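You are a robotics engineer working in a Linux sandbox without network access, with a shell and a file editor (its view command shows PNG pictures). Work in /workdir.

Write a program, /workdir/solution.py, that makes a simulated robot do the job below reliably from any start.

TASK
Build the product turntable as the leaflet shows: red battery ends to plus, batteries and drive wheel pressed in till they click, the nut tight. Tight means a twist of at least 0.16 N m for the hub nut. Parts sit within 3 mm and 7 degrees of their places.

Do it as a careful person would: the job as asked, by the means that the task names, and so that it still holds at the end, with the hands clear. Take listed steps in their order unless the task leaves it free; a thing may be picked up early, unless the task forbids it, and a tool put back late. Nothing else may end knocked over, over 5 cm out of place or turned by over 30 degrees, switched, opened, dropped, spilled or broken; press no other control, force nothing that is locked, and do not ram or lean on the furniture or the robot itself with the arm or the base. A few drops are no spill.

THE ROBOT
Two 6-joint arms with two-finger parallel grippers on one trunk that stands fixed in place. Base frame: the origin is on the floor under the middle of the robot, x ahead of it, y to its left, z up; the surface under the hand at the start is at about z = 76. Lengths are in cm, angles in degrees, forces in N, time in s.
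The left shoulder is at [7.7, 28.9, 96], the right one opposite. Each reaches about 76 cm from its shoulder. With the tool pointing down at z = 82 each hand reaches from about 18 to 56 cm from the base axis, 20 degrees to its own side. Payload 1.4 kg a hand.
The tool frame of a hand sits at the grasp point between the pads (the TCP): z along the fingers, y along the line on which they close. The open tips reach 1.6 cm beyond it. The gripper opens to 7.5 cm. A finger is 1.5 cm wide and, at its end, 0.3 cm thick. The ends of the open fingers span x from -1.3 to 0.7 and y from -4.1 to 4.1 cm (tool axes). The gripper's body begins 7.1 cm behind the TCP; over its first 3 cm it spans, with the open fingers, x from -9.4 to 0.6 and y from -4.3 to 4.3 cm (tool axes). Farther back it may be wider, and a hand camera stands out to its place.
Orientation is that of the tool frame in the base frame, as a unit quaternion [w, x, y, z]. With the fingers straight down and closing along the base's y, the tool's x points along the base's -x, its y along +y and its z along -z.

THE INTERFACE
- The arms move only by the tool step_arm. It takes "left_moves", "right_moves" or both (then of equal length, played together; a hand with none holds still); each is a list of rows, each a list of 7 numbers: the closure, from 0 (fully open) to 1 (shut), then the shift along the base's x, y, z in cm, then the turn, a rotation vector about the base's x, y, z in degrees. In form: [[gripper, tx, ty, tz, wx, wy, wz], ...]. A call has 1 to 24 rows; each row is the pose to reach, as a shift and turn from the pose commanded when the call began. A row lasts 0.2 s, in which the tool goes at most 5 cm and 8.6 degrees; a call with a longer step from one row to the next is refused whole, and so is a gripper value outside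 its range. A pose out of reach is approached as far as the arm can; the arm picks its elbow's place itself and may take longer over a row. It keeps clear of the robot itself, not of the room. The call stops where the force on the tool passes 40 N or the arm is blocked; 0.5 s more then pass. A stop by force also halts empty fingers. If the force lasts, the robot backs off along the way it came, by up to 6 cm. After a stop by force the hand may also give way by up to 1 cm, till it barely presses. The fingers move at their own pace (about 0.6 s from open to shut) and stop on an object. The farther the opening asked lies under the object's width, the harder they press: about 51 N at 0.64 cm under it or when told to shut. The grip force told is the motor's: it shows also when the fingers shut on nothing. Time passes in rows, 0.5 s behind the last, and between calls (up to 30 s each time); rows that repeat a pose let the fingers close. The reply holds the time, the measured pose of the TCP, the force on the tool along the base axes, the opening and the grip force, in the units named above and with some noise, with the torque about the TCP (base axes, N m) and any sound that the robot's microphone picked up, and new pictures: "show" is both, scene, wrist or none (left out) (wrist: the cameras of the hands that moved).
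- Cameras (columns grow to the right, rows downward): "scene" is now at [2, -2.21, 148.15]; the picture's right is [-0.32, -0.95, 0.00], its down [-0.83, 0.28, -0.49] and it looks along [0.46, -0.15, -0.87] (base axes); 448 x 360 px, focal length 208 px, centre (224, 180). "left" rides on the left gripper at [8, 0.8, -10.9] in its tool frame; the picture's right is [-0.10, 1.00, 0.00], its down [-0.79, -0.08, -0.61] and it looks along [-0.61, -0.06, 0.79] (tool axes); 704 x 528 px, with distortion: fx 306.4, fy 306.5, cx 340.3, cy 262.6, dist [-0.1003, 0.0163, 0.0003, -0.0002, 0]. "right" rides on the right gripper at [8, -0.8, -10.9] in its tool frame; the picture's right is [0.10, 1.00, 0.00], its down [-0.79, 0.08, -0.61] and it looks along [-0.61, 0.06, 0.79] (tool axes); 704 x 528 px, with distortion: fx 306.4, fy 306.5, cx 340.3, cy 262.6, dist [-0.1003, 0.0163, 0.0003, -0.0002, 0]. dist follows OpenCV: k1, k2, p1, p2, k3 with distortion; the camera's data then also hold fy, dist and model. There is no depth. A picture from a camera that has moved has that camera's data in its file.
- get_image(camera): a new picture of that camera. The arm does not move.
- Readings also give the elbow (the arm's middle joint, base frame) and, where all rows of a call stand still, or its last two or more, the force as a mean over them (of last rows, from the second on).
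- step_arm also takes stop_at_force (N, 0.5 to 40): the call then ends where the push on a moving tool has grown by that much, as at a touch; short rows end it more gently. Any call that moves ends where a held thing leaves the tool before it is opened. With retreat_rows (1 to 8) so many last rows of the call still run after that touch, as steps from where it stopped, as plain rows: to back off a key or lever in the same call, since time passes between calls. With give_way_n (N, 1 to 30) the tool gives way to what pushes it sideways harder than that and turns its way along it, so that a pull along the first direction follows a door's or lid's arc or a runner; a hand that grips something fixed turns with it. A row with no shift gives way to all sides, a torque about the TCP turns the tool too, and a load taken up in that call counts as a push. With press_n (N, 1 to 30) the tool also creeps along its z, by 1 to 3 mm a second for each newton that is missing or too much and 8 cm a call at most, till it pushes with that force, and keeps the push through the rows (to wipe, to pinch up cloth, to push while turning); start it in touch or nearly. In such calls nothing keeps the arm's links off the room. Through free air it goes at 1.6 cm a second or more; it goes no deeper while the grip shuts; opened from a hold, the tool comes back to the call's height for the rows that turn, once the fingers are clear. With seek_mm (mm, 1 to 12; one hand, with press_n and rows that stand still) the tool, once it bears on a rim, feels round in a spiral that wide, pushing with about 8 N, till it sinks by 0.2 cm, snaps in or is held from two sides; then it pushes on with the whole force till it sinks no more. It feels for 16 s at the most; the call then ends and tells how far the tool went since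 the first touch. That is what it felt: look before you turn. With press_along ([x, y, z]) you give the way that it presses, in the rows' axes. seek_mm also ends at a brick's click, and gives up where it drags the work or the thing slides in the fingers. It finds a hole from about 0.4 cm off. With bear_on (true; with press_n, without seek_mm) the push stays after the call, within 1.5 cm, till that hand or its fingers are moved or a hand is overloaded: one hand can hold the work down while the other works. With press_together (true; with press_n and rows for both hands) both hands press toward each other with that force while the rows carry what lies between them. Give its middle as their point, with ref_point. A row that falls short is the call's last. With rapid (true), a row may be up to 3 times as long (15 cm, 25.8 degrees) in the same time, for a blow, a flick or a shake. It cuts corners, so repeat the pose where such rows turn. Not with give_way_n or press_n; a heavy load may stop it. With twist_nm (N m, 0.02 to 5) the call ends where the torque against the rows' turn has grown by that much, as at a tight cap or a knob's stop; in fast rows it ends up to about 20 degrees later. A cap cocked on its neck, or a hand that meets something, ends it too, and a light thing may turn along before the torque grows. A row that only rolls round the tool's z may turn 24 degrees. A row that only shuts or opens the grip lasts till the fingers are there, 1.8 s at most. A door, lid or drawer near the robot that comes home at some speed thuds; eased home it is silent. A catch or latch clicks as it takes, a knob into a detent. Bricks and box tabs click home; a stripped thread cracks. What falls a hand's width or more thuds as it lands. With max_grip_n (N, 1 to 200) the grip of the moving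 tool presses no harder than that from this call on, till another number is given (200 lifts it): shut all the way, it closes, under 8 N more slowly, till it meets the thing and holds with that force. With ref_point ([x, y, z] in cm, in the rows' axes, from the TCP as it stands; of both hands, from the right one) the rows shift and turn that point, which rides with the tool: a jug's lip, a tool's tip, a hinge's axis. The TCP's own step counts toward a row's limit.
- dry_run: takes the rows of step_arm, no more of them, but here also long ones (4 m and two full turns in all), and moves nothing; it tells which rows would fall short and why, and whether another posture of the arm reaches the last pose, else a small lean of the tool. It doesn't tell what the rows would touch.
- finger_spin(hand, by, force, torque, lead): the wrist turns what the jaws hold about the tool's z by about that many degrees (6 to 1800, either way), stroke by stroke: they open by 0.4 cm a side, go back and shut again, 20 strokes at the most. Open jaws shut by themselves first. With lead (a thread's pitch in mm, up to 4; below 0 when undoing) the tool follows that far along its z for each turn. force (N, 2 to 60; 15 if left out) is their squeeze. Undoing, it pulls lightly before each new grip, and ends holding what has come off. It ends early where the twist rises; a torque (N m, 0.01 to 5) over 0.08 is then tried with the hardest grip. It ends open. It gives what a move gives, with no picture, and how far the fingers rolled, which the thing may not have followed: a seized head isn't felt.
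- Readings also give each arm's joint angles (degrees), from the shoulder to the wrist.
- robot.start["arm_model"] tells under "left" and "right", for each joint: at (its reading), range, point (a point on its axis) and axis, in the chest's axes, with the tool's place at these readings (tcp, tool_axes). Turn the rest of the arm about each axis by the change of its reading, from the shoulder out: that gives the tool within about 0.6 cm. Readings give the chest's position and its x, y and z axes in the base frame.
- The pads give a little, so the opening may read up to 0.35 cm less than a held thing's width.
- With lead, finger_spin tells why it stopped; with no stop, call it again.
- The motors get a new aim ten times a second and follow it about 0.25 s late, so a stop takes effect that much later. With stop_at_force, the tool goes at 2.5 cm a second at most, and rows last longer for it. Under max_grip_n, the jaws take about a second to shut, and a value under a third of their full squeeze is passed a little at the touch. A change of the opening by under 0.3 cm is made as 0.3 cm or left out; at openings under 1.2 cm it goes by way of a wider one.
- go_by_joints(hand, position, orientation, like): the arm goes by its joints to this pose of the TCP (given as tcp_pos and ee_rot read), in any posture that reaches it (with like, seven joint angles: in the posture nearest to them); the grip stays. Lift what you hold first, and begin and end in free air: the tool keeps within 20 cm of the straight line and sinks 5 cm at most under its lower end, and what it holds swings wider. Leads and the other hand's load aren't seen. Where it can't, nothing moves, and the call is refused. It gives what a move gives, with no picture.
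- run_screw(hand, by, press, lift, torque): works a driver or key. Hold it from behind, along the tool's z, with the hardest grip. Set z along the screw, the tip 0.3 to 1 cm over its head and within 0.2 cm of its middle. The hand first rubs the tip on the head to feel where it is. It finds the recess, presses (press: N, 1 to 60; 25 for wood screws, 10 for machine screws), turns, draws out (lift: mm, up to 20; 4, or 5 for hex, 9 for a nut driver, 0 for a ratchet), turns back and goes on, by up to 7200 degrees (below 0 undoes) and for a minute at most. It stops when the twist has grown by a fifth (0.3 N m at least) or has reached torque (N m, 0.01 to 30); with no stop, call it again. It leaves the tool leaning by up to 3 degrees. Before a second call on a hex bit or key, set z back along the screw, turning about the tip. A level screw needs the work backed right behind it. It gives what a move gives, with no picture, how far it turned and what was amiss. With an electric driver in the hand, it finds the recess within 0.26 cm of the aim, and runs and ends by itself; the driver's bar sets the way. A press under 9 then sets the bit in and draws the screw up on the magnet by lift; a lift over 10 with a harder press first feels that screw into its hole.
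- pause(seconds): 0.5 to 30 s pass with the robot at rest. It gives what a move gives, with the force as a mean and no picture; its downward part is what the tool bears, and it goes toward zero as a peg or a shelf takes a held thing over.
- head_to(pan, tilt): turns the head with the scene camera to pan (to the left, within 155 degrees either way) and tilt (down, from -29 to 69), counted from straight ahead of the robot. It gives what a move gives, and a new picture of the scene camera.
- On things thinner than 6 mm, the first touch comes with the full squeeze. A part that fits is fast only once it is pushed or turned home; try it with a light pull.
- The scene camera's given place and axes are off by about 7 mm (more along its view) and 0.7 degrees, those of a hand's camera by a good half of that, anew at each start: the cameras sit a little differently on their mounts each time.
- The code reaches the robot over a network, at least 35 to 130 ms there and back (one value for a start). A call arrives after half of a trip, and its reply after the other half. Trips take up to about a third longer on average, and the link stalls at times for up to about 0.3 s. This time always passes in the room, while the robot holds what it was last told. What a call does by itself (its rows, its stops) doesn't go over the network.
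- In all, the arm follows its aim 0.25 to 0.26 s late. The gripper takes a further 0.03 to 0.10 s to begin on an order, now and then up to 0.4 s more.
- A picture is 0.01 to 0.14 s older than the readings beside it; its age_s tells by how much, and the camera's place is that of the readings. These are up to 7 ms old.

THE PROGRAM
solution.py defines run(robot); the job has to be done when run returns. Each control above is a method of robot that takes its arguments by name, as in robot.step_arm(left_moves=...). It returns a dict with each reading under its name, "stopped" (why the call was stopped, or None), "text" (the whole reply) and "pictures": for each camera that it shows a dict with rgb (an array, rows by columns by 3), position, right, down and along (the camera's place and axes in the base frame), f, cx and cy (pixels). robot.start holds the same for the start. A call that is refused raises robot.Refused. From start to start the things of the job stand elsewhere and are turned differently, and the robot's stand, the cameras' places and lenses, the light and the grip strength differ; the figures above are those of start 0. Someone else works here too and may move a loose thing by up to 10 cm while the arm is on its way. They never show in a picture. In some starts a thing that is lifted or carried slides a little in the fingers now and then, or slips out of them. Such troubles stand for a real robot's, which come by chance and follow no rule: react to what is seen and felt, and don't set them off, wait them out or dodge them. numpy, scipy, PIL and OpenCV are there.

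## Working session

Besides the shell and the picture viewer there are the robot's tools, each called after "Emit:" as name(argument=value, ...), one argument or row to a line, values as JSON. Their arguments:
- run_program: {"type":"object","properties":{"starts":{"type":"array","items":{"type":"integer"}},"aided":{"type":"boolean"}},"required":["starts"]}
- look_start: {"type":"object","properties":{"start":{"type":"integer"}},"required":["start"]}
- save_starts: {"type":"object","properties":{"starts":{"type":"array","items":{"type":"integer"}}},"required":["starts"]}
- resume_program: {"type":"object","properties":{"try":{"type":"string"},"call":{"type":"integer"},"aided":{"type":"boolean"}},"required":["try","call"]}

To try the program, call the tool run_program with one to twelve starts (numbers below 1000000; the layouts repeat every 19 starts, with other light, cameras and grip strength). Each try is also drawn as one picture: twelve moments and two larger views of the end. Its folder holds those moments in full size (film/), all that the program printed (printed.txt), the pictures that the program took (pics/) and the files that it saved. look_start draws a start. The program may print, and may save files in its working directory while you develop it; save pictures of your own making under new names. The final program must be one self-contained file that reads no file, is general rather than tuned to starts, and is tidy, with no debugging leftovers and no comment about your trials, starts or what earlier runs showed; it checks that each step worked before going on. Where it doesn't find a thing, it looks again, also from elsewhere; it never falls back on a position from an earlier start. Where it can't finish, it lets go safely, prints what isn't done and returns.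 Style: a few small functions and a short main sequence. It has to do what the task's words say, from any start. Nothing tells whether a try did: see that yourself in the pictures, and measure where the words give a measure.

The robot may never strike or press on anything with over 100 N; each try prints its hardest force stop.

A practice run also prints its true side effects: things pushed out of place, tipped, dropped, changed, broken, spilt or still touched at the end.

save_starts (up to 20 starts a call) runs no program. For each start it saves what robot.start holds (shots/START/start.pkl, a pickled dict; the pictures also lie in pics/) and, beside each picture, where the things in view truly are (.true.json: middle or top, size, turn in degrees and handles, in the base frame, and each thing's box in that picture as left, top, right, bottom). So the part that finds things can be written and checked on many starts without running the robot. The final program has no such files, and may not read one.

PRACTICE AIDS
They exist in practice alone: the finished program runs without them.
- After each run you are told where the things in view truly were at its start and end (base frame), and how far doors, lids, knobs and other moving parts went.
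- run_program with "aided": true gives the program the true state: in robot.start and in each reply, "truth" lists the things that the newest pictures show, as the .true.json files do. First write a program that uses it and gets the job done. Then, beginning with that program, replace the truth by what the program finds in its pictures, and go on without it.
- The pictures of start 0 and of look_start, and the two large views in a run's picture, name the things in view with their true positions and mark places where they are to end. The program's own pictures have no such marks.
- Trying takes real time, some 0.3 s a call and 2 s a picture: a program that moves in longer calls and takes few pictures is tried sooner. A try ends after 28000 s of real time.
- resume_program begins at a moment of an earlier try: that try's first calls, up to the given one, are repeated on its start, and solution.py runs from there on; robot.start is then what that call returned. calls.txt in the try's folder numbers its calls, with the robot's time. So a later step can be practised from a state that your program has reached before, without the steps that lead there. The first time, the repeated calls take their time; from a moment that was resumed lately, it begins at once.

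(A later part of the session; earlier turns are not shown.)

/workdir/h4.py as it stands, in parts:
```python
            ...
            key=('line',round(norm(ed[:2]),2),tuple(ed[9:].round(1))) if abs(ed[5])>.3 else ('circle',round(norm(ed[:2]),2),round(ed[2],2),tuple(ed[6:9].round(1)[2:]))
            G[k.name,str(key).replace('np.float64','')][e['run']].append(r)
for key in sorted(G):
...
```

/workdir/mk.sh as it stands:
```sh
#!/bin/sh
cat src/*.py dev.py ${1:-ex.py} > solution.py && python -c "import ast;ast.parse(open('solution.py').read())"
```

```bash
cd /workdir; : > ex.py; ./mk.sh; for r in 117:"hub nut isn't" 118:askew 121:askew 132:"left the tool" 124:"left the tool"; do s=${r%%:*}; p=${r#*:}; echo "== $s"; grep -v "sink\|settled\|readings\|inspect\|>>" runs/039_start$s/log.txt | grep -B7 -A5 -m1 "PRINT.*$p" | sed -e 's/array//g; s/np.float64//g' | cut -c1-165; done
```

```text
== 117
[1040] base 0.85 [-0.02 -0.1   0.21 -0.19  0.08 -0.03]
[1040] confirm 0.86 [-0. -0. -0.] [-0.02 -0.02 -0.  ] [(([-0.1 ,  0.02,  4.9 ]), 0)]
[1040] STATE 8 call 1040 cpu 277 wall 2132
[1045] fused [57.47 14.07 77.38] [0. 0. 1.] 0.66 [([58.2, 11.4, 77.5], 1.0, 0)]
[1045] plan hub nut to 0 left grip 2 take 2.1 end 5.5 total 7.6 direct 7.6 [ 42.27 -14.39  84.94] [ 0.01 -0.01  1.  ]
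[1047] see_part 0.58 [-1.43  0.59 -1.05] 4.3
[1049] see_part 0.2 [ 1.29 -0.59  0.49] 3.3
[1049] PRINT Trying again: the hub nut isn't where it was.
[1055] base 0.8 [-0.11  0.1  -0.04  0.48  0.15 -0.15]
[1060] fused [57.5  14.38 77.27] [-0.01 -0.01  1.  ] 0.69 [([58.4, 11.7, 77.5], -2.0, 0)]
[1060] plan hub nut to 0 left grip 10 take 2.3 end 1.9 total 4.1 direct 4.1 [ 42.36 -14.4   84.9 ] [ 0. -0.  1.]
[1062] see_part 0.98 [ 0.1   0.18 -0.5 ] 0.0
[1064] see_part 1.0 [-0.12 -0.3   0.02] 1.2
== 118
[316] see_part 0.6 [ 0.32 -0.09  0.55] 0.3
[318] see_part 0.67 [ 0.09 -0.13  0.02] 0.5
[324] at part [ 0.29 -0.05  0.15  0.05 -0.01 -0.1 ] [ 1.8  3.7 -1.6]
[325] width 1.7 1.8
[327] hold 0.44 [ 0.68  0.15  0.02  0.05 -0.08 -1.11] [-0.61  0.02  2.05]
[329] hold 0.64 [-0.06  0.03  0.01  0.04  0.04 18.  ] [-0.54  0.03  2.06]
[329] base 0.87 [-0.12 -0.22  0.08  0.07  0.63 -0.09]
[329] PRINT Trying again: the roller is held askew.
[341] base 0.82 [ 0.32  0.05 -0.19 -0.14 -0.28 -0.17]
[345] fused [45.61 17.83 78.3 ] [0.05 1.   0.02] 0.94 [([45.8, 17.2, 78.4], -93.0, 67)]
[345] plan roller to 2 left grip 4 take 0.6 end 0.3 total 13.5 direct 16.9 [42.57 -9.67 77.8 ] [0.87 0.5  0.  ]
[347] see_part 0.99 [ 0.01 -0.18 -0.2 ] 0.3
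[349] see_part 0.88 [ 0.03 -0.01 -0.04] 0.4
== 121
[345] see_part 0.86 [-0.1  -0.14 -0.43] 0.0
[348] see_part 0.74 [ 0.06  0.07 -0.05] 0.0
[353] at part [ 0.22  0.1  -0.17 -0.24  0.32 -0.07] [-3.6 -1.7  3.4]
[354] width 2.82 2.95
[356] hold 0.68 [-0.08  0.01  0.01 -0.   -0.   -0.  ] [-0.28  0.01  1.63]
[358] hold 0.63 [  0.06   0.01   0.06   0.01 -17.64   0.  ] [-0.33  0.02  1.56]
[358] base 0.95 [ 0.37 -0.05 -0.07 -0.16 -0.65  0.02]
[358] PRINT Trying again: the hub nut is held askew.
[371] base 0.82 [-0.41  0.12 -0.06 -0.22  0.32  0.2 ]
[375] fused [ 23.25 -10.58  77.67] [-0.04 -0.02  1.  ] 0.69 [([23.8, -9.9, 77.5], -23.0, 0)]
[375] plan hub nut to 0 right grip 7 take 2.9 end -0.1 total 2.9 direct 2.9 [ 35.09 -12.93  84.79] [ 0.01 -0.01  1.  ]
[377] see_part 0.68 [-0.1  -0.09 -0.15] 0.5
[380] see_part 0.62 [ 0.09 -0.17  0.09] 0.5
== 132
[406] fused [58.05 13.34 77.  ] [0.12 0.64 0.76] 0.69 [([56.6, 14.9, 77.1], 106.0, 40)]
[406] plan hub nut to 0 left grip 10 take 0.4 end 1.7 total 2.1 direct 2.1 [ 40.88 -12.97  84.82] [ 0.   -0.01  1.  ]
[409] see_part 0.78 [-0.21  0.17  0.01] 0.7
[411] see_part 0.85 [ 0.01 -0.13  0.17] 0.8
[414] at part [ 0.14  0.02 -0.   -0.23  0.1  -0.04] [ 2.1 -0.2  0.3]
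[415] width 2.81 2.95
[417] hold 0.72 [-0.01  0.01  0.01 -0.   -0.    0.  ] [-0.34  0.01  1.54]
[418] PRINT Trying again: the left arm was stopped: stopped in row 4 (left hand): the held thing left the tool; the commanded pose is now the measured one.
[424] base 0.83 [-0.05  0.   -0.11 -0.35 -0.26 -0.  ]
[429] fused [57.94 15.38 77.33] [-0.08  0.01  1.  ] 0.69 []
[429] plan hub nut to 0 left grip 10 take 3.0 end 1.6 total 4.6 direct 4.6 [ 40.94 -12.89  84.7 ] [ 0.01 -0.    1.  ]
[431] see_part 0.98 [-0.36  0.19 -1.25] 1.6
[433] see_part 1.0 [-0.06 -0.25 -0.14] 0.8
== 124
[162] fused [45.43 -9.82 78.05] [ 0.   -0.02  1.  ] 0.66 [([44.3, -10.1, 78.4], -80.0, 0)]
[162] plan motor to 0 right grip 4 take 0.1 end 1.8 total 1.9 direct 1.9 [53.85 -2.9  78.72] [0.   0.01 1.  ]
[164] see_part 0.64 [ 0.11  0.05 -0.11] 0.0
[166] see_part 0.53 [ 0.05 -0.16 -0.02] 0.7
[169] at part [-0.02  0.07  0.   -0.23  0.19 -0.04] [0.1 0.3 1.2]
[170] width 2.36 2.5
[172] hold 0.48 [ 0.08  0.01 -0.64  0.   -0.    0.  ] [-0.44  0.01  2.72]
[173] PRINT Trying again: the right arm was stopped: stopped in row 9 (right hand): the held thing left the tool; the commanded pose is now the measured one.
[179] base 0.84 [-0.08 -0.06 -0.06 -0.11  0.25  0.03]
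[184] fused [43.04 -9.55 78.15] [-0.   -0.01  1.  ] 0.68 [([41.8, -9.7, 78.4], -105.0, 0)]
[184] plan motor to 0 right grip 4 take 0.2 end 3.0 total 3.2 direct 3.2 [53.79 -2.83 78.63] [0. 0. 1.]
[186] see_part 0.49 [-0.2   0.08 -0.29] 0.7
[188] see_part 0.5 [-0.13  0.29 -0.18] 1.3
```

Emit:
run_program(
  starts=[125,126,127,128,129,130,131,134,136,137,143,138],
  aided=true,
)

```text
start 125: the program ran to its end; ended at 1232 s after 752 calls; force stops 0; side effects: none; picture: runs/046_start125/film.png
truly, at the start (base frame, cm): turntable base middle [35.3, 2.2, 80.7], turned -91.0 degrees; roller middle [23.1, 7.4, 77.8], turned -165.0 degrees; roller middle [31.0, 16.9, 78.6], turned -160.0 degrees; roller middle [30.5, 24.8, 77.8], turned -22.0 degrees; motor middle [20.0, 27.3, 77.2], turned -93.0 degrees; platter middle [41.4, -21.0, 78.2], turned 0.0 degrees; plinth middle [53.4, 7.0, 78.7], turned -50.0 degrees; battery middle [42.2, 27.4, 77.5], turned 134.0 degrees; battery middle [49.1, 23.0, 77.5], turned 173.0 degrees; drive wheel middle [36.2, 25.3, 77.3], turned -91.0 degrees; hub nut middle [53.1, 17.7, 76.9], turned 71.0 degrees; birch work board middle [37.3, -0.1, 76.4], turned -91.0 degrees; ribbed parts board middle [36.6, 17.2, 77.2], turned -91.0 degrees; demonstration ear block middle [51.5, 53.4, 78.1], turned -90.0 degrees; turntable leaflet middle [68.9, 8.1, 89.3], turned -93.0 degrees
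truly, at the end (base frame, cm): turntable base middle [35.4, 2.2, 80.7], turned -101.0 degrees; motor middle [34.3, -3.6, 79.2], turned -131.0 degrees; platter middle [35.4, 2.2, 81.7], turned 83.0 degrees; plinth middle [35.5, 2.1, 83.8], turned -64.0 degrees; table tripod middle [55.1, -52.8, 94.2], turned -90.0 degrees; mobile phone middle [50.3, -60.5, 108.4], turned -112.0 degrees; demonstration ear block middle [51.5, 53.4, 78.1], turned -90.0 degrees; pocket camera middle [55.0, -55.1, 109.4], turned -112.0 degrees; camera swivel arm middle [55.6, -53.5, 114.3], turned to -0.0 degrees (shut -90.0, open 90.0); camera head middle [55.3, -54.6, 114.6], turned to -0.0 degrees (shut -45.0, open 45.0); ribbed parts board middle [36.6, 17.2, 77.2], turned -91.0 degrees; camera cable middle [66.4, -48.1, 89.2]
truly, parts that move: camera swivel arm turns from -90 (shut) to 90 (open) degrees: -0 at the start, -0 to -0 on the way, -0 at the end; right mouse button slides from 0 (shut) to 1 (open) mm: -0 at the start, -0 to -0 on the way, -0 at the end; mouse wheel turns from 0 (shut) to 360 (open) degrees: -0 at the start, -0 to -0 on the way, -0 at the end; camera head turns from -45 (shut) to 45 (open) degrees: -0 at the start, -0 to -0 on the way, -0 at the end
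The turntable is built.

start 126: the program ran to its end; ended at 1092 s after 693 calls; force stops 0; side effects: none; picture: runs/046_start126/film.png
truly, at the start (base frame, cm): turntable base middle [34.4, -8.7, 80.7], turned -91.0 degrees; roller middle [23.1, 3.6, 77.8], turned 18.0 degrees; roller middle [36.1, 4.0, 78.5], turned -29.0 degrees; roller middle [28.8, 12.3, 77.7], turned 163.0 degrees; motor middle [22.6, -1.0, 78.4], turned -61.0 degrees; platter middle [40.6, -35.4, 78.2], turned -141.0 degrees; plinth middle [51.6, -12.2, 78.8], turned 117.0 degrees; battery middle [49.9, 9.1, 77.5], turned 2.0 degrees; battery middle [49.2, 1.8, 77.5], turned 98.0 degrees; drive wheel middle [39.2, 12.6, 77.3], turned 167.0 degrees; hub nut middle [22.5, 19.0, 76.7], turned 60.0 degrees; ribbed parts board middle [35.8, 6.3, 77.2], turned -91.0 degrees; birch work board middle [36.3, -11.0, 76.4], turned -91.0 degrees; turntable leaflet middle [69.3, -5.9, 89.3], turned -83.0 degrees; demonstration ear block middle [51.5, 43.4, 78.1], turned -90.0 degrees
truly, at the end (base frame, cm): turntable base middle [34.4, -8.5, 80.7], turned -107.0 degrees; motor middle [32.7, -14.3, 79.2], turned 180.0 degrees; platter middle [34.4, -8.5, 81.7], turned -91.0 degrees; plinth middle [34.4, -8.6, 83.8], turned 134.0 degrees; battery middle [32.1, -6.6, 78.8], turned -107.0 degrees; hub nut middle [34.4, -8.5, 84.1], turned 19.0 degrees; demonstration ear block middle [51.5, 43.4, 78.1], turned -90.0 degrees; table tripod middle [55.1, -62.8, 94.2], turned -90.0 degrees; mobile phone middle [50.3, -70.5, 108.4], turned -112.0 degrees; birch work board middle [36.3, -11.0, 76.4], turned -92.0 degrees; camera cable middle [66.4, -58.1, 89.2]; ribbed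 parts board middle [35.8, 6.3, 77.2], turned -92.0 degrees
truly, parts that move: right mouse button slides from 0 (shut) to 1 (open) mm: -0 at the start, -0 to -0 on the way, -0 at the end; mouse wheel turns from 0 (shut) to 360 (open) degrees: -0 at the start, -0 to -0 on the way, -0 at the end; left mouse button slides from 0 (shut) to 1 (open) mm: -0 at the start, -0 to -0 on the way, -0 at the end
The turntable is built.

start 127: the program ran to its end; ended at 1130 s after 672 calls; force stops 0; side effects: none; picture: runs/046_start127/film.png
truly, at the start (base frame, cm): turntable base middle [45.5, -1.8, 80.7], turned -90.0 degrees; roller middle [35.3, 19.3, 77.8], turned -57.0 degrees; roller middle [47.1, 11.5, 78.5], turned 57.0 degrees; roller middle [46.9, 15.8, 78.5], turned -52.0 degrees; motor middle [39.3, 27.0, 77.2], turned 2.0 degrees; platter middle [38.7, -24.4, 78.2], turned 25.0 degrees; plinth middle [61.9, -1.2, 78.9], turned -126.0 degrees; battery middle [60.9, 9.9, 77.5], turned 81.0 degrees; battery middle [62.9, 15.7, 77.3], turned 1.0 degrees; drive wheel middle [44.1, 22.2, 77.3], turned -110.0 degrees; hub nut middle [53.2, 22.9, 77.5], turned -102.0 degrees; birch work board middle [47.5, -4.0, 76.4], turned -90.0 degrees; ribbed parts board middle [46.5, 13.2, 77.2], turned -90.0 degrees; demonstration ear block middle [61.5, 48.4, 78.1], turned -90.0 degrees
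truly, at the end (base frame, cm): turntable base middle [45.4, -1.6, 80.7], turned -93.0 degrees; motor middle [45.1, -7.5, 79.2], turned 24.0 degrees; platter middle [45.4, -1.6, 81.7], turned -169.0 degrees; plinth middle [45.4, -1.6, 83.8], turned 44.0 degrees; hub nut middle [45.4, -1.6, 84.1], turned -137.0 degrees; demonstration ear block middle [61.5, 48.4, 78.1], turned -90.0 degrees; mobile phone middle [60.3, -65.5, 108.4], turned -112.0 degrees; table tripod middle [65.1, -57.8, 94.2], turned -90.0 degrees; ribbed parts board middle [46.5, 13.2, 77.2], turned -90.0 degrees; pocket camera middle [65.0, -60.1, 109.4], turned -112.0 degrees; camera swivel arm middle [65.6, -58.5, 114.3], turned to -0.0 degrees (shut -90.0, open 90.0); camera head middle [65.3, -59.6, 114.6], turned to -0.0 degrees (shut -45.0, open 45.0)
truly, parts that move: right mouse button slides from 0 (shut) to 1 (open) mm: -0 at the start, -0 to -0 on the way, -0 at the end; camera swivel arm turns from -90 (shut) to 90 (open) degrees: -0 at the start, -0 to -0 on the way, -0 at the end; camera head turns from -45 (shut) to 45 (open) degrees: -0 at the start, -0 to -0 on the way, -0 at the end
The turntable is built.

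start 128: the program ran to its end; ended at 994 s after 634 calls; force stops 0; side effects: none; picture: runs/046_start128/film.png
truly, at the start (base frame, cm): turntable base middle [40.2, -9.8, 80.7], turned -90.0 degrees; roller middle [28.5, -9.3, 77.8], turned -94.0 degrees; roller middle [38.2, 4.5, 78.6], turned 55.0 degrees; roller middle [43.8, 4.0, 78.4], turned -147.0 degrees; motor middle [28.5, -17.1, 78.4], turned 98.0 degrees; platter middle [54.8, -30.2, 78.2], turned 180.0 degrees; plinth middle [58.0, -14.7, 78.7], turned -43.0 degrees; battery middle [55.0, 3.1, 77.5], turned -178.0 degrees; battery middle [28.4, 5.8, 77.5], turned -72.0 degrees; drive wheel middle [40.7, 13.3, 77.3], turned -90.0 degrees; hub nut middle [56.0, -6.1, 77.5], turned -140.0 degrees; ribbed parts board middle [41.2, 5.2, 77.2], turned -90.0 degrees; birch work board middle [42.2, -12.0, 76.4], turned -90.0 degrees
truly, at the end (base frame, cm): turntable base middle [40.2, -9.8, 80.7], turned -101.0 degrees; roller middle [41.2, -3.9, 80.2], turned -101.0 degrees; roller middle [44.8, -13.6, 80.2], turned -38.0 degrees; roller middle [34.5, -11.6, 80.2], turned -162.0 degrees; motor middle [39.1, -15.7, 79.2], turned -1.0 degrees; platter middle [40.1, -9.8, 81.7], turned -87.0 degrees; plinth middle [40.1, -9.7, 83.8], turned -119.0 degrees; battery middle [37.7, -8.1, 78.8], turned -101.0 degrees; battery middle [43.0, -9.1, 78.8], turned -101.0 degrees; drive wheel middle [39.1, -15.7, 80.5], turned -60.0 degrees; hub nut middle [40.2, -9.8, 84.1], turned 79.0 degrees; demonstration ear block middle [56.5, 43.4, 78.1], turned -90.0 degrees; table tripod middle [60.1, -62.8, 94.2], turned -90.0 degrees; mobile phone middle [55.3, -70.5, 108.4], turned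 -112.0 degrees; pocket camera middle [60.0, -65.1, 109.4], turned -112.0 degrees; camera swivel arm middle [60.6, -63.5, 114.3], turned to -0.0 degrees (shut -90.0, open 90.0)
truly, parts that move: camera head turns from -45 (shut) to 45 (open) degrees: -0 at the start, -0 to -0 on the way, -0 at the end; camera swivel arm turns from -90 (shut) to 90 (open) degrees: -0 at the start, -0 to -0 on the way, -0 at the end; right mouse button slides from 0 (shut) to 1 (open) mm: -0 at the start, -0 to -0 on the way, -0 at the end; mouse wheel turns from 0 (shut) to 360 (open) degrees: -0 at the start, -0 to -0 on the way, -0 at the end; left mouse button slides from 0 (shut) to 1 (open) mm: -0 at the start, -0 to -0 on the way, -0 at the end
The turntable is built.

start 129: the program ran to its end; ended at 1188 s after 779 calls; force stops 0; side effects: none; picture: runs/046_start129/film.png
truly, at the start (base frame, cm): turntable base middle [35.5, -11.8, 80.7], turned -90.0 degrees; roller middle [27.1, 0.3, 78.6], turned 6.0 degrees; roller middle [31.7, 9.3, 77.7], turned 129.0 degrees; roller middle [37.0, 3.2, 78.4], turned -90.0 degrees; motor middle [25.8, 9.7, 78.4], turned -122.0 degrees; platter middle [27.6, -38.2, 78.1], turned 173.0 degrees; plinth middle [50.7, -16.7, 78.9], turned -179.0 degrees; battery middle [48.4, 5.5, 77.9], turned 160.0 degrees; battery middle [47.5, -7.7, 77.5], turned -64.0 degrees; drive wheel middle [31.9, 12.1, 77.3], turned -78.0 degrees; hub nut middle [46.9, 11.4, 77.5], turned -77.0 degrees; birch work board middle [37.5, -14.0, 76.4], turned -90.0 degrees; ribbed parts board middle [36.5, 3.2, 77.2], turned -90.0 degrees; turntable leaflet middle [66.2, -14.8, 89.3], turned -86.0 degrees; demonstration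 ear block middle [51.5, 38.4, 78.1], turned -90.0 degrees
truly, at the end (base frame, cm): turntable base middle [35.2, -11.6, 80.7], turned -91.0 degrees; motor middle [35.2, -17.6, 79.2], turned -120.0 degrees; platter middle [35.2, -11.6, 81.7], turned 63.0 degrees; plinth middle [35.2, -11.7, 83.8], turned 78.0 degrees; hub nut middle [35.2, -11.6, 84.1], turned 36.0 degrees; demonstration ear block middle [51.5, 38.4, 78.1], turned -90.0 degrees; table tripod middle [55.1, -67.8, 94.2], turned -90.0 degrees; birch work board middle [37.5, -14.0, 76.4], turned -90.0 degrees; mobile phone middle [50.3, -75.5, 108.4], turned -112.0 degrees
truly, parts that move: right mouse button slides from 0 (shut) to 1 (open) mm: -0 at the start, -0 to -0 on the way, -0 at the end
The turntable is built.

start 130: the program ran to its end; ended at 1196 s after 752 calls; force stops 0; side effects: none; picture: runs/046_start130/film.png
truly, at the start (base frame, cm): turntable base middle [34.5, 2.7, 80.7], turned -91.0 degrees; roller middle [48.4, 19.2, 77.8], turned -179.0 degrees; roller middle [29.5, 12.0, 77.7], turned -93.0 degrees; roller middle [36.1, 15.0, 78.5], turned 136.0 degrees; motor middle [50.9, 24.5, 78.4], turned -101.0 degrees; platter middle [39.5, -24.4, 78.2], turned 114.0 degrees; plinth middle [47.2, -2.4, 78.9], turned -179.0 degrees; battery middle [47.1, 4.4, 77.5], turned -163.0 degrees; battery middle [22.4, 28.2, 77.5], turned -170.0 degrees; drive wheel middle [35.4, 25.8, 77.3], turned -91.0 degrees; hub nut middle [42.7, 26.7, 77.5], turned -174.0 degrees; ribbed parts board middle [35.8, 17.7, 77.2], turned -91.0 degrees; table tripod middle [55.1, -52.8, 94.2], turned -90.0 degrees; camera head middle [55.3, -54.6, 114.6],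 turned to -0.0 degrees (shut -45.0, open 45.0); birch work board middle [36.5, 0.4, 76.4], turned -91.0 degrees; camera cable middle [66.4, -48.1, 89.2]
truly, at the end (base frame, cm): turntable base middle [34.5, 2.8, 80.7], turned -91.0 degrees; motor middle [34.3, -3.2, 79.2], turned 41.0 degrees; platter middle [34.5, 2.8, 81.7], turned 33.0 degrees; plinth middle [34.4, 2.8, 83.8], turned -120.0 degrees; hub nut middle [34.5, 2.8, 84.1], turned 114.0 degrees; table tripod middle [55.1, -52.8, 94.2], turned -90.0 degrees; mobile phone middle [50.3, -60.5, 108.4], turned -112.0 degrees; pocket camera middle [55.0, -55.1, 109.4], turned -112.0 degrees; camera swivel arm middle [55.6, -53.5, 114.3], turned to -0.0 degrees (shut -90.0, open 90.0); camera head middle [55.3, -54.6, 114.6], turned to -0.0 degrees (shut -45.0, open 45.0); demonstration ear block middle [51.5, 53.4, 78.1], turned -90.0 degrees; ribbed parts board middle [35.8, 17.7, 77.2], turned -91.0 degrees; camera cable middle [66.4, -48.1, 89.2]
truly, parts that move: camera head turns from -45 (shut) to 45 (open) degrees: -0 at the start, -0 to -0 on the way, -0 at the end; camera swivel arm turns from -90 (shut) to 90 (open) degrees: -0 at the start, -0 to -0 on the way, -0 at the end; right mouse button slides from 0 (shut) to 1 (open) mm: -0 at the start, -0 to -0 on the way, -0 at the end; mouse wheel turns from 0 (shut) to 360 (open) degrees: -0 at the start, -0 to -0 on the way, -0 at the end; left mouse button slides from 0 (shut) to 1 (open) mm: -0 at the start, -0 to -0 on the way, -0 at the end; ear plug case lid turns from 0 (shut) to 170 (open) degrees: 26 at the start, 26 to 26 on the way, 26 at the end
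Trying again: the right arm doesn't get to its aim.
The turntable is built.

start 131: the program ran to its end; ended at 1168 s after 728 calls; force stops 0; side effects: none; picture: runs/046_start131/film.png
truly, at the start (base frame, cm): turntable base middle [50.5, -6.8, 80.7], turned -90.0 degrees; roller middle [39.7, 15.7, 77.8], turned -14.0 degrees; roller middle [56.2, 10.5, 78.6], turned 158.0 degrees; roller middle [47.0, 15.5, 77.8], turned -44.0 degrees; motor middle [44.0, 16.3, 78.4], turned -90.0 degrees; platter middle [45.7, -27.2, 78.2], turned 179.0 degrees; plinth middle [66.0, -12.4, 78.9], turned -47.0 degrees; battery middle [36.9, 6.5, 77.2], turned -173.0 degrees; drive wheel middle [48.2, 17.5, 77.3], turned 2.0 degrees; hub nut middle [38.3, 0.1, 77.5], turned 112.0 degrees; birch work board middle [52.5, -9.0, 76.4], turned -90.0 degrees; ribbed parts board middle [51.5, 8.2, 77.2], turned -90.0 degrees
truly, at the end (base frame, cm): turntable base middle [50.4, -6.8, 80.7], turned -95.0 degrees; roller middle [50.9, -0.9, 80.2], turned 85.0 degrees; roller middle [44.9, -9.2, 80.2], turned 23.0 degrees; roller middle [55.4, -10.1, 80.2], turned -33.0 degrees; motor middle [49.9, -12.8, 79.2], turned -86.0 degrees; platter middle [50.4, -6.8, 81.7], turned -163.0 degrees; plinth middle [50.3, -6.9, 83.8], turned 38.0 degrees; battery middle [53.2, -5.9, 78.8], turned -93.0 degrees; battery middle [47.8, -5.4, 78.7], turned -94.0 degrees; drive wheel middle [49.9, -12.8, 80.5], turned -76.0 degrees
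truly, parts that move: right mouse button slides from 0 (shut) to 1 (open) mm: -0 at the start, -0 to -0 on the way, -0 at the end; mouse wheel turns from 0 (shut) to 360 (open) degrees: -0 at the start, -0 to -0 on the way, -0 at the end
The turntable is built.

start 134: the program ran to its end; ended at 1012 s after 676 calls; force stops 0; side effects: none; picture: runs/046_start134/film.png
truly, at the start (base frame, cm): turntable base middle [30.7, -9.4, 80.7], turned 77.0 degrees; roller middle [54.2, -14.7, 76.9], turned -163.0 degrees; roller middle [35.2, 12.4, 77.8], turned 112.0 degrees; roller middle [36.7, 6.1, 78.4], turned 87.0 degrees; motor middle [47.7, 15.0, 78.4], turned 77.0 degrees; platter middle [34.3, -30.7, 78.2], turned -179.0 degrees; plinth middle [51.4, -21.6, 78.9], turned 88.0 degrees; battery middle [34.0, 18.8, 77.3], turned 107.0 degrees; battery middle [41.7, 5.0, 78.3], turned -70.0 degrees; drive wheel middle [39.9, 15.1, 77.3], turned 142.0 degrees; hub nut middle [47.6, -2.0, 77.5], turned 108.0 degrees; birch work board middle [37.2, -10.2, 76.4], turned -90.0 degrees; ribbed parts board middle [36.2, 7.1, 77.2], turned -90.0 degrees; demonstration ear block middle [51.5, 43.4, 78.1], turned -90.0 degrees; turntable leaflet middle [70.4, 4.5, 89.3], turned -78.0 degrees
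truly, at the end (base frame, cm): turntable base middle [30.7, -9.5, 80.7], turned 74.0 degrees; roller middle [29.0, -15.3, 80.2], turned 74.0 degrees; roller middle [26.3, -5.4, 80.2], turned 136.0 degrees; motor middle [32.3, -3.8, 79.2], turned 38.0 degrees; platter middle [30.7, -9.5, 81.7], turned -120.0 degrees; plinth middle [30.6, -9.6, 83.8], turned -135.0 degrees; battery middle [27.8, -10.0, 78.8], turned 74.0 degrees; battery middle [33.0, -11.4, 78.8], turned 74.0 degrees; drive wheel middle [32.3, -3.8, 80.5], turned 168.0 degrees; hub nut middle [30.7, -9.5, 84.1], turned -29.0 degrees; demonstration ear block middle [51.5, 43.4, 78.1], turned -90.0 degrees; table tripod middle [55.1, -62.8, 94.2], turned -90.0 degrees; mobile phone middle [50.3, -70.5, 108.4], turned -112.0 degrees; pocket camera middle [55.0, -65.1, 109.4], turned -112.0 degrees; camera swivel arm middle [55.6, -63.5, 114.3], turned to -0.0 degrees (shut -90.0, open 90.0); camera head middle [55.3, -64.6, 114.6], turned to -0.0 degrees (shut -45.0, open 45.0)
truly, parts that move: camera swivel arm turns from -90 (shut) to 90 (open) degrees: -0 at the start, -0 to -0 on the way, -0 at the end; right mouse button slides from 0 (shut) to 1 (open) mm: -0 at the start, -0 to -0 on the way, -0 at the end; mouse wheel turns from 0 (shut) to 360 (open) degrees: -0 at the start, -0 to -0 on the way, -0 at the end; left mouse button slides from 0 (shut) to 1 (open) mm: -0 at the start, -0 to -0 on the way, -0 at the end; camera head turns from -45 (shut) to 45 (open) degrees: -0 at the start, -0 to -0 on the way, -0 at the end
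The turntable is built.

start 136: the program ran to its end; ended at 813 s after 319 calls; force stops 0; side effects: none; picture: runs/046_start136/film.png
truly, at the start (base frame, cm): turntable base middle [41.8, -16.1, 80.7], turned -169.0 degrees; roller middle [59.0, -13.9, 77.8], turned -65.0 degrees; roller middle [50.7, 9.1, 77.7], turned 172.0 degrees; roller middle [42.3, -6.7, 77.8], turned -2.0 degrees; motor middle [29.7, -2.0, 77.2], turned 86.0 degrees; platter middle [43.1, -41.1, 78.2], turned -112.0 degrees; plinth middle [61.8, -27.4, 78.9], turned 143.0 degrees; battery middle [59.9, -6.0, 77.5], turned 150.0 degrees; battery middle [38.9, 13.1, 77.5], turned -168.0 degrees; drive wheel middle [46.0, 11.3, 77.3], turned -90.0 degrees; hub nut middle [58.2, 11.4, 77.5], turned 1.0 degrees; birch work board middle [47.5, -14.0, 76.4], turned -90.0 degrees; ribbed parts board middle [46.5, 3.2, 77.2], turned -90.0 degrees; demonstration ear block middle [61.5, 38.4, 78.1], turned -90.0 degrees
truly, at the end (base frame, cm): turntable base middle [41.8, -16.1, 80.7], turned -169.0 degrees; roller middle [59.0, -13.9, 77.8], turned -65.0 degrees; roller middle [50.7, 9.1, 77.7], turned 173.0 degrees; roller middle [42.4, -5.6, 77.8], turned -2.0 degrees; motor middle [37.1, -3.0, 78.0], turned -3.0 degrees; platter middle [43.1, -41.1, 78.2], turned -112.0 degrees; plinth middle [61.8, -27.4, 78.9], turned 143.0 degrees; battery middle [42.5, -13.2, 78.7], turned -169.0 degrees; battery middle [43.5, -18.5, 78.8], turned -169.0 degrees; drive wheel middle [46.0, 11.3, 77.3], turned -90.0 degrees; hub nut middle [58.2, 11.4, 77.5], turned 1.0 degrees; demonstration ear block middle [61.5, 38.4, 78.1], turned -90.0 degrees
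truly, parts that move: right mouse button slides from 0 (shut) to 1 (open) mm: -0 at the start, -0 to -0 on the way, -0 at the end
Trying again: the motor isn't where it was.
Trying again: the motor isn't where it was.
Trying again: the motor isn't where it was.
Trying again: the motor isn't where it was.
Trying again: the motor isn't where it was.
Trying again: the motor isn't where it was.
Trying again: the motor isn't where it was.
Trying again: the motor isn't where it was.
Trying again: the motor isn't where it was.
Trying again: the motor isn't where it was.
Trying again: the motor isn't where it was.
Trying again: the motor isn't where it was.
Trying again: the motor isn't where it was.
Stopped: the motor could not be fitted. Not done: motor, drive wheel, roller, roller, roller, platter, hub nut, plinth.

start 137: the program ran to its end; ended at 1533 s after 882 calls; force stops 0; side effects: none; picture: runs/046_start137/film.png
truly, at the start (base frame, cm): turntable base middle [50.6, 1.5, 80.7], turned -91.0 degrees; roller middle [39.2, 23.1, 77.8], turned 163.0 degrees; roller middle [45.4, 16.6, 78.4], turned -94.0 degrees; roller middle [52.7, 10.8, 77.7], turned 144.0 degrees; motor middle [34.9, 1.8, 77.2], turned -92.0 degrees; platter middle [50.4, -24.4, 78.2], turned -173.0 degrees; plinth middle [68.4, -1.9, 78.7], turned -75.0 degrees; battery middle [67.8, 10.8, 77.3], turned 167.0 degrees; battery middle [57.3, 22.1, 77.5], turned -160.0 degrees; drive wheel middle [47.9, 24.3, 77.3], turned -177.0 degrees; hub nut middle [62.6, 27.0, 77.5], turned -121.0 degrees; ribbed parts board middle [51.7, 16.5, 77.2], turned -91.0 degrees; birch work board middle [52.5, -0.8, 76.4], turned -91.0 degrees
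truly, at the end (base frame, cm): turntable base middle [50.6, 1.6, 80.7], turned -91.0 degrees; motor middle [50.6, -4.3, 79.2], turned -149.0 degrees; platter middle [50.6, 1.6, 81.7], turned 175.0 degrees; plinth middle [50.7, 1.5, 83.8], turned -66.0 degrees; ribbed parts board middle [51.7, 16.5, 77.2], turned -91.0 degrees; mobile phone middle [65.3, -60.5, 108.4], turned -112.0 degrees; table tripod middle [70.1, -52.8, 94.2], turned -90.0 degrees
truly, parts that move: right mouse button slides from 0 (shut) to 1 (open) mm: -0 at the start, -0 to -0 on the way, -0 at the end; mouse wheel turns from 0 (shut) to 360 (open) degrees: -0 at the start, -0 to -0 on the way, -0 at the end; camera swivel arm turns from -90 (shut) to 90 (open) degrees: -0 at the start, -0 to -0 on the way, -0 at the end; left mouse button slides from 0 (shut) to 1 (open) mm: -0 at the start, -0 to -0 on the way, -0 at the end
Trying again: the hub nut is held askew.
The turntable is built.

start 143: the program ran to its end; ended at 1556 s after 924 calls; force stops 0; side effects: none; picture: runs/046_start143/film.png
truly, at the start (base frame, cm): turntable base middle [51.8, 2.8, 80.7], turned -86.0 degrees; roller middle [51.3, 13.2, 77.7], turned -17.0 degrees; roller middle [55.6, 24.4, 77.8], turned -50.0 degrees; motor middle [46.3, 31.5, 77.2], turned 2.0 degrees; platter middle [46.5, -23.6, 78.2], turned -43.0 degrees; plinth middle [66.7, -9.6, 78.9], turned -8.0 degrees; battery middle [38.5, 2.2, 77.3], turned 19.0 degrees; battery middle [66.6, 4.0, 77.5], turned 31.0 degrees; drive wheel middle [50.8, 25.9, 77.3], turned -86.0 degrees; hub nut middle [37.9, 9.3, 76.9], turned 70.0 degrees; birch work board middle [54.0, 0.7, 76.4], turned -86.0 degrees
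truly, at the end (base frame, cm): turntable base middle [51.8, 3.1, 80.7], turned -96.0 degrees; motor middle [51.3, -2.8, 79.2], turned -54.0 degrees; platter middle [51.8, 3.1, 81.7], turned 92.0 degrees; plinth middle [51.9, 3.0, 83.8], turned -149.0 degrees; ribbed parts board middle [51.9, 17.8, 77.2], turned -86.0 degrees; mobile phone middle [65.3, -60.5, 108.4], turned -112.0 degrees
truly, parts that move: right mouse button slides from 0 (shut) to 1 (open) mm: -0 at the start, -0 to -0 on the way, -0 at the end; mouse wheel turns from 0 (shut) to 360 (open) degrees: -0 at the start, -0 to -0 on the way, -0 at the end; ear plug case lid turns from 0 (shut) to 170 (open) degrees: 26 at the start, 26 to 26 on the way, 26 at the end; camera head turns from -45 (shut) to 45 (open) degrees: -0 at the start, -0 to -0 on the way, -0 at the end; left mouse button slides from 0 (shut) to 1 (open) mm: -0 at the start, -0 to -0 on the way, -0 at the end
Trying again: the drive wheel has shifted in the fingers.
The turntable is built.

start 138: the program ran to its end; ended at 1140 s after 795 calls; force stops 0; side effects: none; picture: runs/046_start138/film.png
truly, at the start (base frame, cm): turntable base middle [36.2, -13.2, 80.7], turned -90.0 degrees; roller middle [21.5, 3.9, 76.9], turned 38.0 degrees; roller middle [40.5, -0.8, 78.5], turned 4.0 degrees; roller middle [36.9, 7.4, 77.7], turned 170.0 degrees; motor middle [23.9, -12.9, 78.4], turned 27.0 degrees; platter middle [36.6, -41.7, 78.2], turned 170.0 degrees; plinth middle [51.7, -25.6, 78.9], turned 46.0 degrees; battery middle [50.2, 5.0, 77.5], turned -54.0 degrees; battery middle [48.5, -11.6, 77.5], turned -75.0 degrees; drive wheel middle [36.7, 9.9, 77.3], turned -90.0 degrees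; hub nut middle [50.9, 11.6, 77.5], turned 123.0 degrees; ribbed parts board middle [37.2, 1.8, 77.2], turned -90.0 degrees; birch work board middle [38.2, -15.4, 76.4], turned -90.0 degrees; turntable leaflet middle [72.0, -13.8, 89.3], turned -82.0 degrees
truly, at the end (base frame, cm): turntable base middle [36.2, -13.2, 80.7], turned -91.0 degrees; motor middle [36.0, -19.2, 79.2], turned -115.0 degrees; platter middle [36.2, -13.2, 81.7], turned 65.0 degrees; plinth middle [36.2, -13.3, 83.8], turned -41.0 degrees; hub nut middle [36.2, -13.2, 84.1], turned 90.0 degrees; demonstration ear block middle [51.5, 38.4, 78.1], turned -90.0 degrees; birch work board middle [38.1, -15.4, 76.4], turned -90.0 degrees; table tripod middle [55.1, -67.8, 94.2], turned -90.0 degrees; mobile phone middle [50.3, -75.5, 108.4], turned -112.0 degrees; camera swivel arm middle [55.6, -68.5, 114.3], turned to -0.0 degrees (shut -90.0, open 90.0); camera cable middle [66.4, -63.1, 89.2]
truly, parts that move: camera head turns from -45 (shut) to 45 (open) degrees: -0 at the start, -0 to -0 on the way, -0 at the end; camera swivel arm turns from -90 (shut) to 90 (open) degrees: -0 at the start, -0 to -0 on the way, -0 at the end; right mouse button slides from 0 (shut) to 1 (open) mm: -0 at the start, -0 to -0 on the way, -0 at the end; mouse wheel turns from 0 (shut) to 360 (open) degrees: -0 at the start, -0 to -0 on the way, -0 at the end; left mouse button slides from 0 (shut) to 1 (open) mm: -0 at the start, -0 to -0 on the way, -0 at the end; laptop power button slides from 0 (shut) to 1 (open) mm: -0 at the start, -0 to -0 on the way, -0 at the end
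The turntable is built.
```

```bash
cd /workdir && ls && python3 end.py '046_*' && ls runs | tail -15
```

```text
an1.py
an2.py
an3.py
an4.py
b1.py
ba0.py
bs.py
c1.py
cal1.py
cf.py
ch.py
db1.py
db2.py
dev.py
ds.py
ds30.py
dv.py
e30.py
end.py
ev.py
ex.py
fitbase.py
fitfinger.py
h1.py
h2.py
h3.py
h4.py
h5.py
h6.py
h7.py
h8.py
hov.py
in1.py
k1.py
lg.sh
lib0.py
lib1.py
m30.py
m49.py
mk.sh
mkhov.py
mkj.py
mont.py
old
pics
pj.py
pj2.py
pj3.py
pj4.py
pk.py
pk2.py
pr.py
pv.py
rect.py
resume_ex.py
rp.py
runs
shots
sim1.py
solution.py
src
start0
sub.py
t1.py
t10.py
t11.py
t12.py
t13.py
t14.py
t15.py
t16.py
t17.py
t18.py
t19.py
t2.py
t20.py
t21.py
t22.py
t23.py
t24.py
t25.py
t26.py
t27.py
t28.py
t29.py
t3.py
t30.py
t31.py
t32.py
t33.py
t34.py
t35.py
t36.py
t4.py
t40.py
t41.py
t5.py
t50.py
t51.py
t6.py
t60.py
t7.py
t8.py
t9.py
truth.py
v
z1.py
z2.py
z3.py
z4.py
z5.py
046_start125 n=752 | batt 1.0 y-1 @443 | batt 0.9 y0 @752 | moto 0.8 t0 @752 | driv 0.8 t0 @752 | roll 0.6 y0 @443 | roll 1.0 y0 @443 | roll 0.6 y-0 @443 | plat 0.0 t0 @752 | hub  0.2 t0 @752 | plin 1.4 t0 @752 
046_start126 n=693 | batt 0.9 y1 @693 | batt 0.9 y0 @693 | moto 0.9 t0 @693 | driv 0.9 t0 @693 | roll 0.8 y1 @693 | roll 0.7 y0 @693 | roll 1.4 y1 @693 | plat 0.0 t0 @693 | hub  0.2 t0 @693 | plin 1.0 t0 @693 
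046_start127 n=672 | batt 0.8 y-1 @672 | batt 0.8 y-1 @672 | moto 0.7 t0 @672 | driv 0.7 t0 @672 | roll 0.5 y0 @672 | roll 1.0 y0 @672 | roll 0.7 y-0 @672 | plat 0.0 t0 @672 | hub  0.2 t0 @672 | plin 0.2 t0 @672 
046_start128 n=634 | batt 1.1 y0 @634 | batt 0.9 y0 @634 | moto 0.5 t0 @634 | driv 0.5 t0 @634 | roll 0.6 y1 @634 | roll 1.5 y0 @634 | roll 0.6 y1 @634 | plat 1.0 t0 @634 | hub  0.2 t0 @634 | plin 1.4 t0 @634 
046_start129 n=779 | batt 0.8 y0 @779 | batt 1.1 y0 @779 | moto 1.1 t0 @779 | driv 1.1 t0 @779 | roll 0.5 y0 @779 | roll 1.0 y0 @370 | roll 0.8 y-0 @779 | plat 0.0 t0 @779 | hub  0.2 t0 @779 | plin 1.0 t0 @779 
046_start130 n=752 | batt 0.8 y-1 @752 | batt 0.7 y0 @752 | moto 1.0 t0 @752 | driv 1.0 t0 @752 | roll 1.3 y0 @404 | roll 1.0 y0 @420 | roll 0.6 y-0 @752 | plat 0.0 t0 @752 | hub  0.2 t0 @752 | plin 1.0 t0 @752 
046_start131 n=728 | batt 0.8 y2 @728 | batt 0.6 y1 @728 | moto 0.5 t0 @728 | driv 0.5 t0 @728 | roll 0.4 y0 @728 | roll 0.9 y0 @728 | roll 0.5 y-0 @728 | plat 0.0 t0 @728 | hub  0.2 t0 @728 | plin 1.4 t0 @728 
046_start134 n=676 | batt 1.1 y0 @676 | batt 0.6 y0 @676 | moto 0.7 t0 @676 | driv 0.7 t0 @676 | roll 1.2 y0 @676 | roll 0.5 y0 @676 | roll 1.2 y-0 @334 | plat 0.0 t0 @676 | hub  0.2 t0 @676 | plin 1.4 t0 @676 
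046_start136 n=319 | batt 0.6 y0 @319 | batt 0.6 y0 @319 | moto0 MISSING | driv0 MISSING | roll0 MISSING | roll1 MISSING | roll2 MISSING | plat0 MISSING | hub 0 MISSING | plin0 MISSING 
046_start137 n=882 | batt 0.8 y1 @882 | batt 0.5 y0 @460 | moto 1.3 t0 @882 | driv 1.3 t0 @882 | roll 0.5 y1 @882 | roll 0.1 y0 @511 | roll 0.3 y-1 @458 | plat 0.0 t0 @882 | hub  0.2 t0 @882 | plin 1.4 t0 @882 
046_start138 n=795 | batt 0.8 y0 @795 | batt 0.7 y-1 @795 | moto 1.0 t0 @795 | driv 1.0 t0 @795 | roll 0.7 y-1 @343 | roll 1.0 y0 @458 | roll 1.0 y-0 @456 | plat 0.0 t0 @795 | hub  0.2 t0 @795 | plin 1.0 t0 @795 
046_start143 n=924 | batt 0.6 y1 @924 | batt 0.5 y0 @563 | moto 1.3 t0 @924 | driv 1.3 t0 @862 | roll 1.4 y0 @881 | roll 1.0 y0 @563 | roll 0.1 y-0 @563 | plat 0.0 t0 @924 | hub  0.2 t0 @924 | plin 1.4 t0 @924 
043_start117
044_start124
045_start124
046_start125
046_start126
046_start127
046_start128
046_start129
046_start130
046_start131
046_start134
046_start136
046_start137
046_start138
046_start143
```

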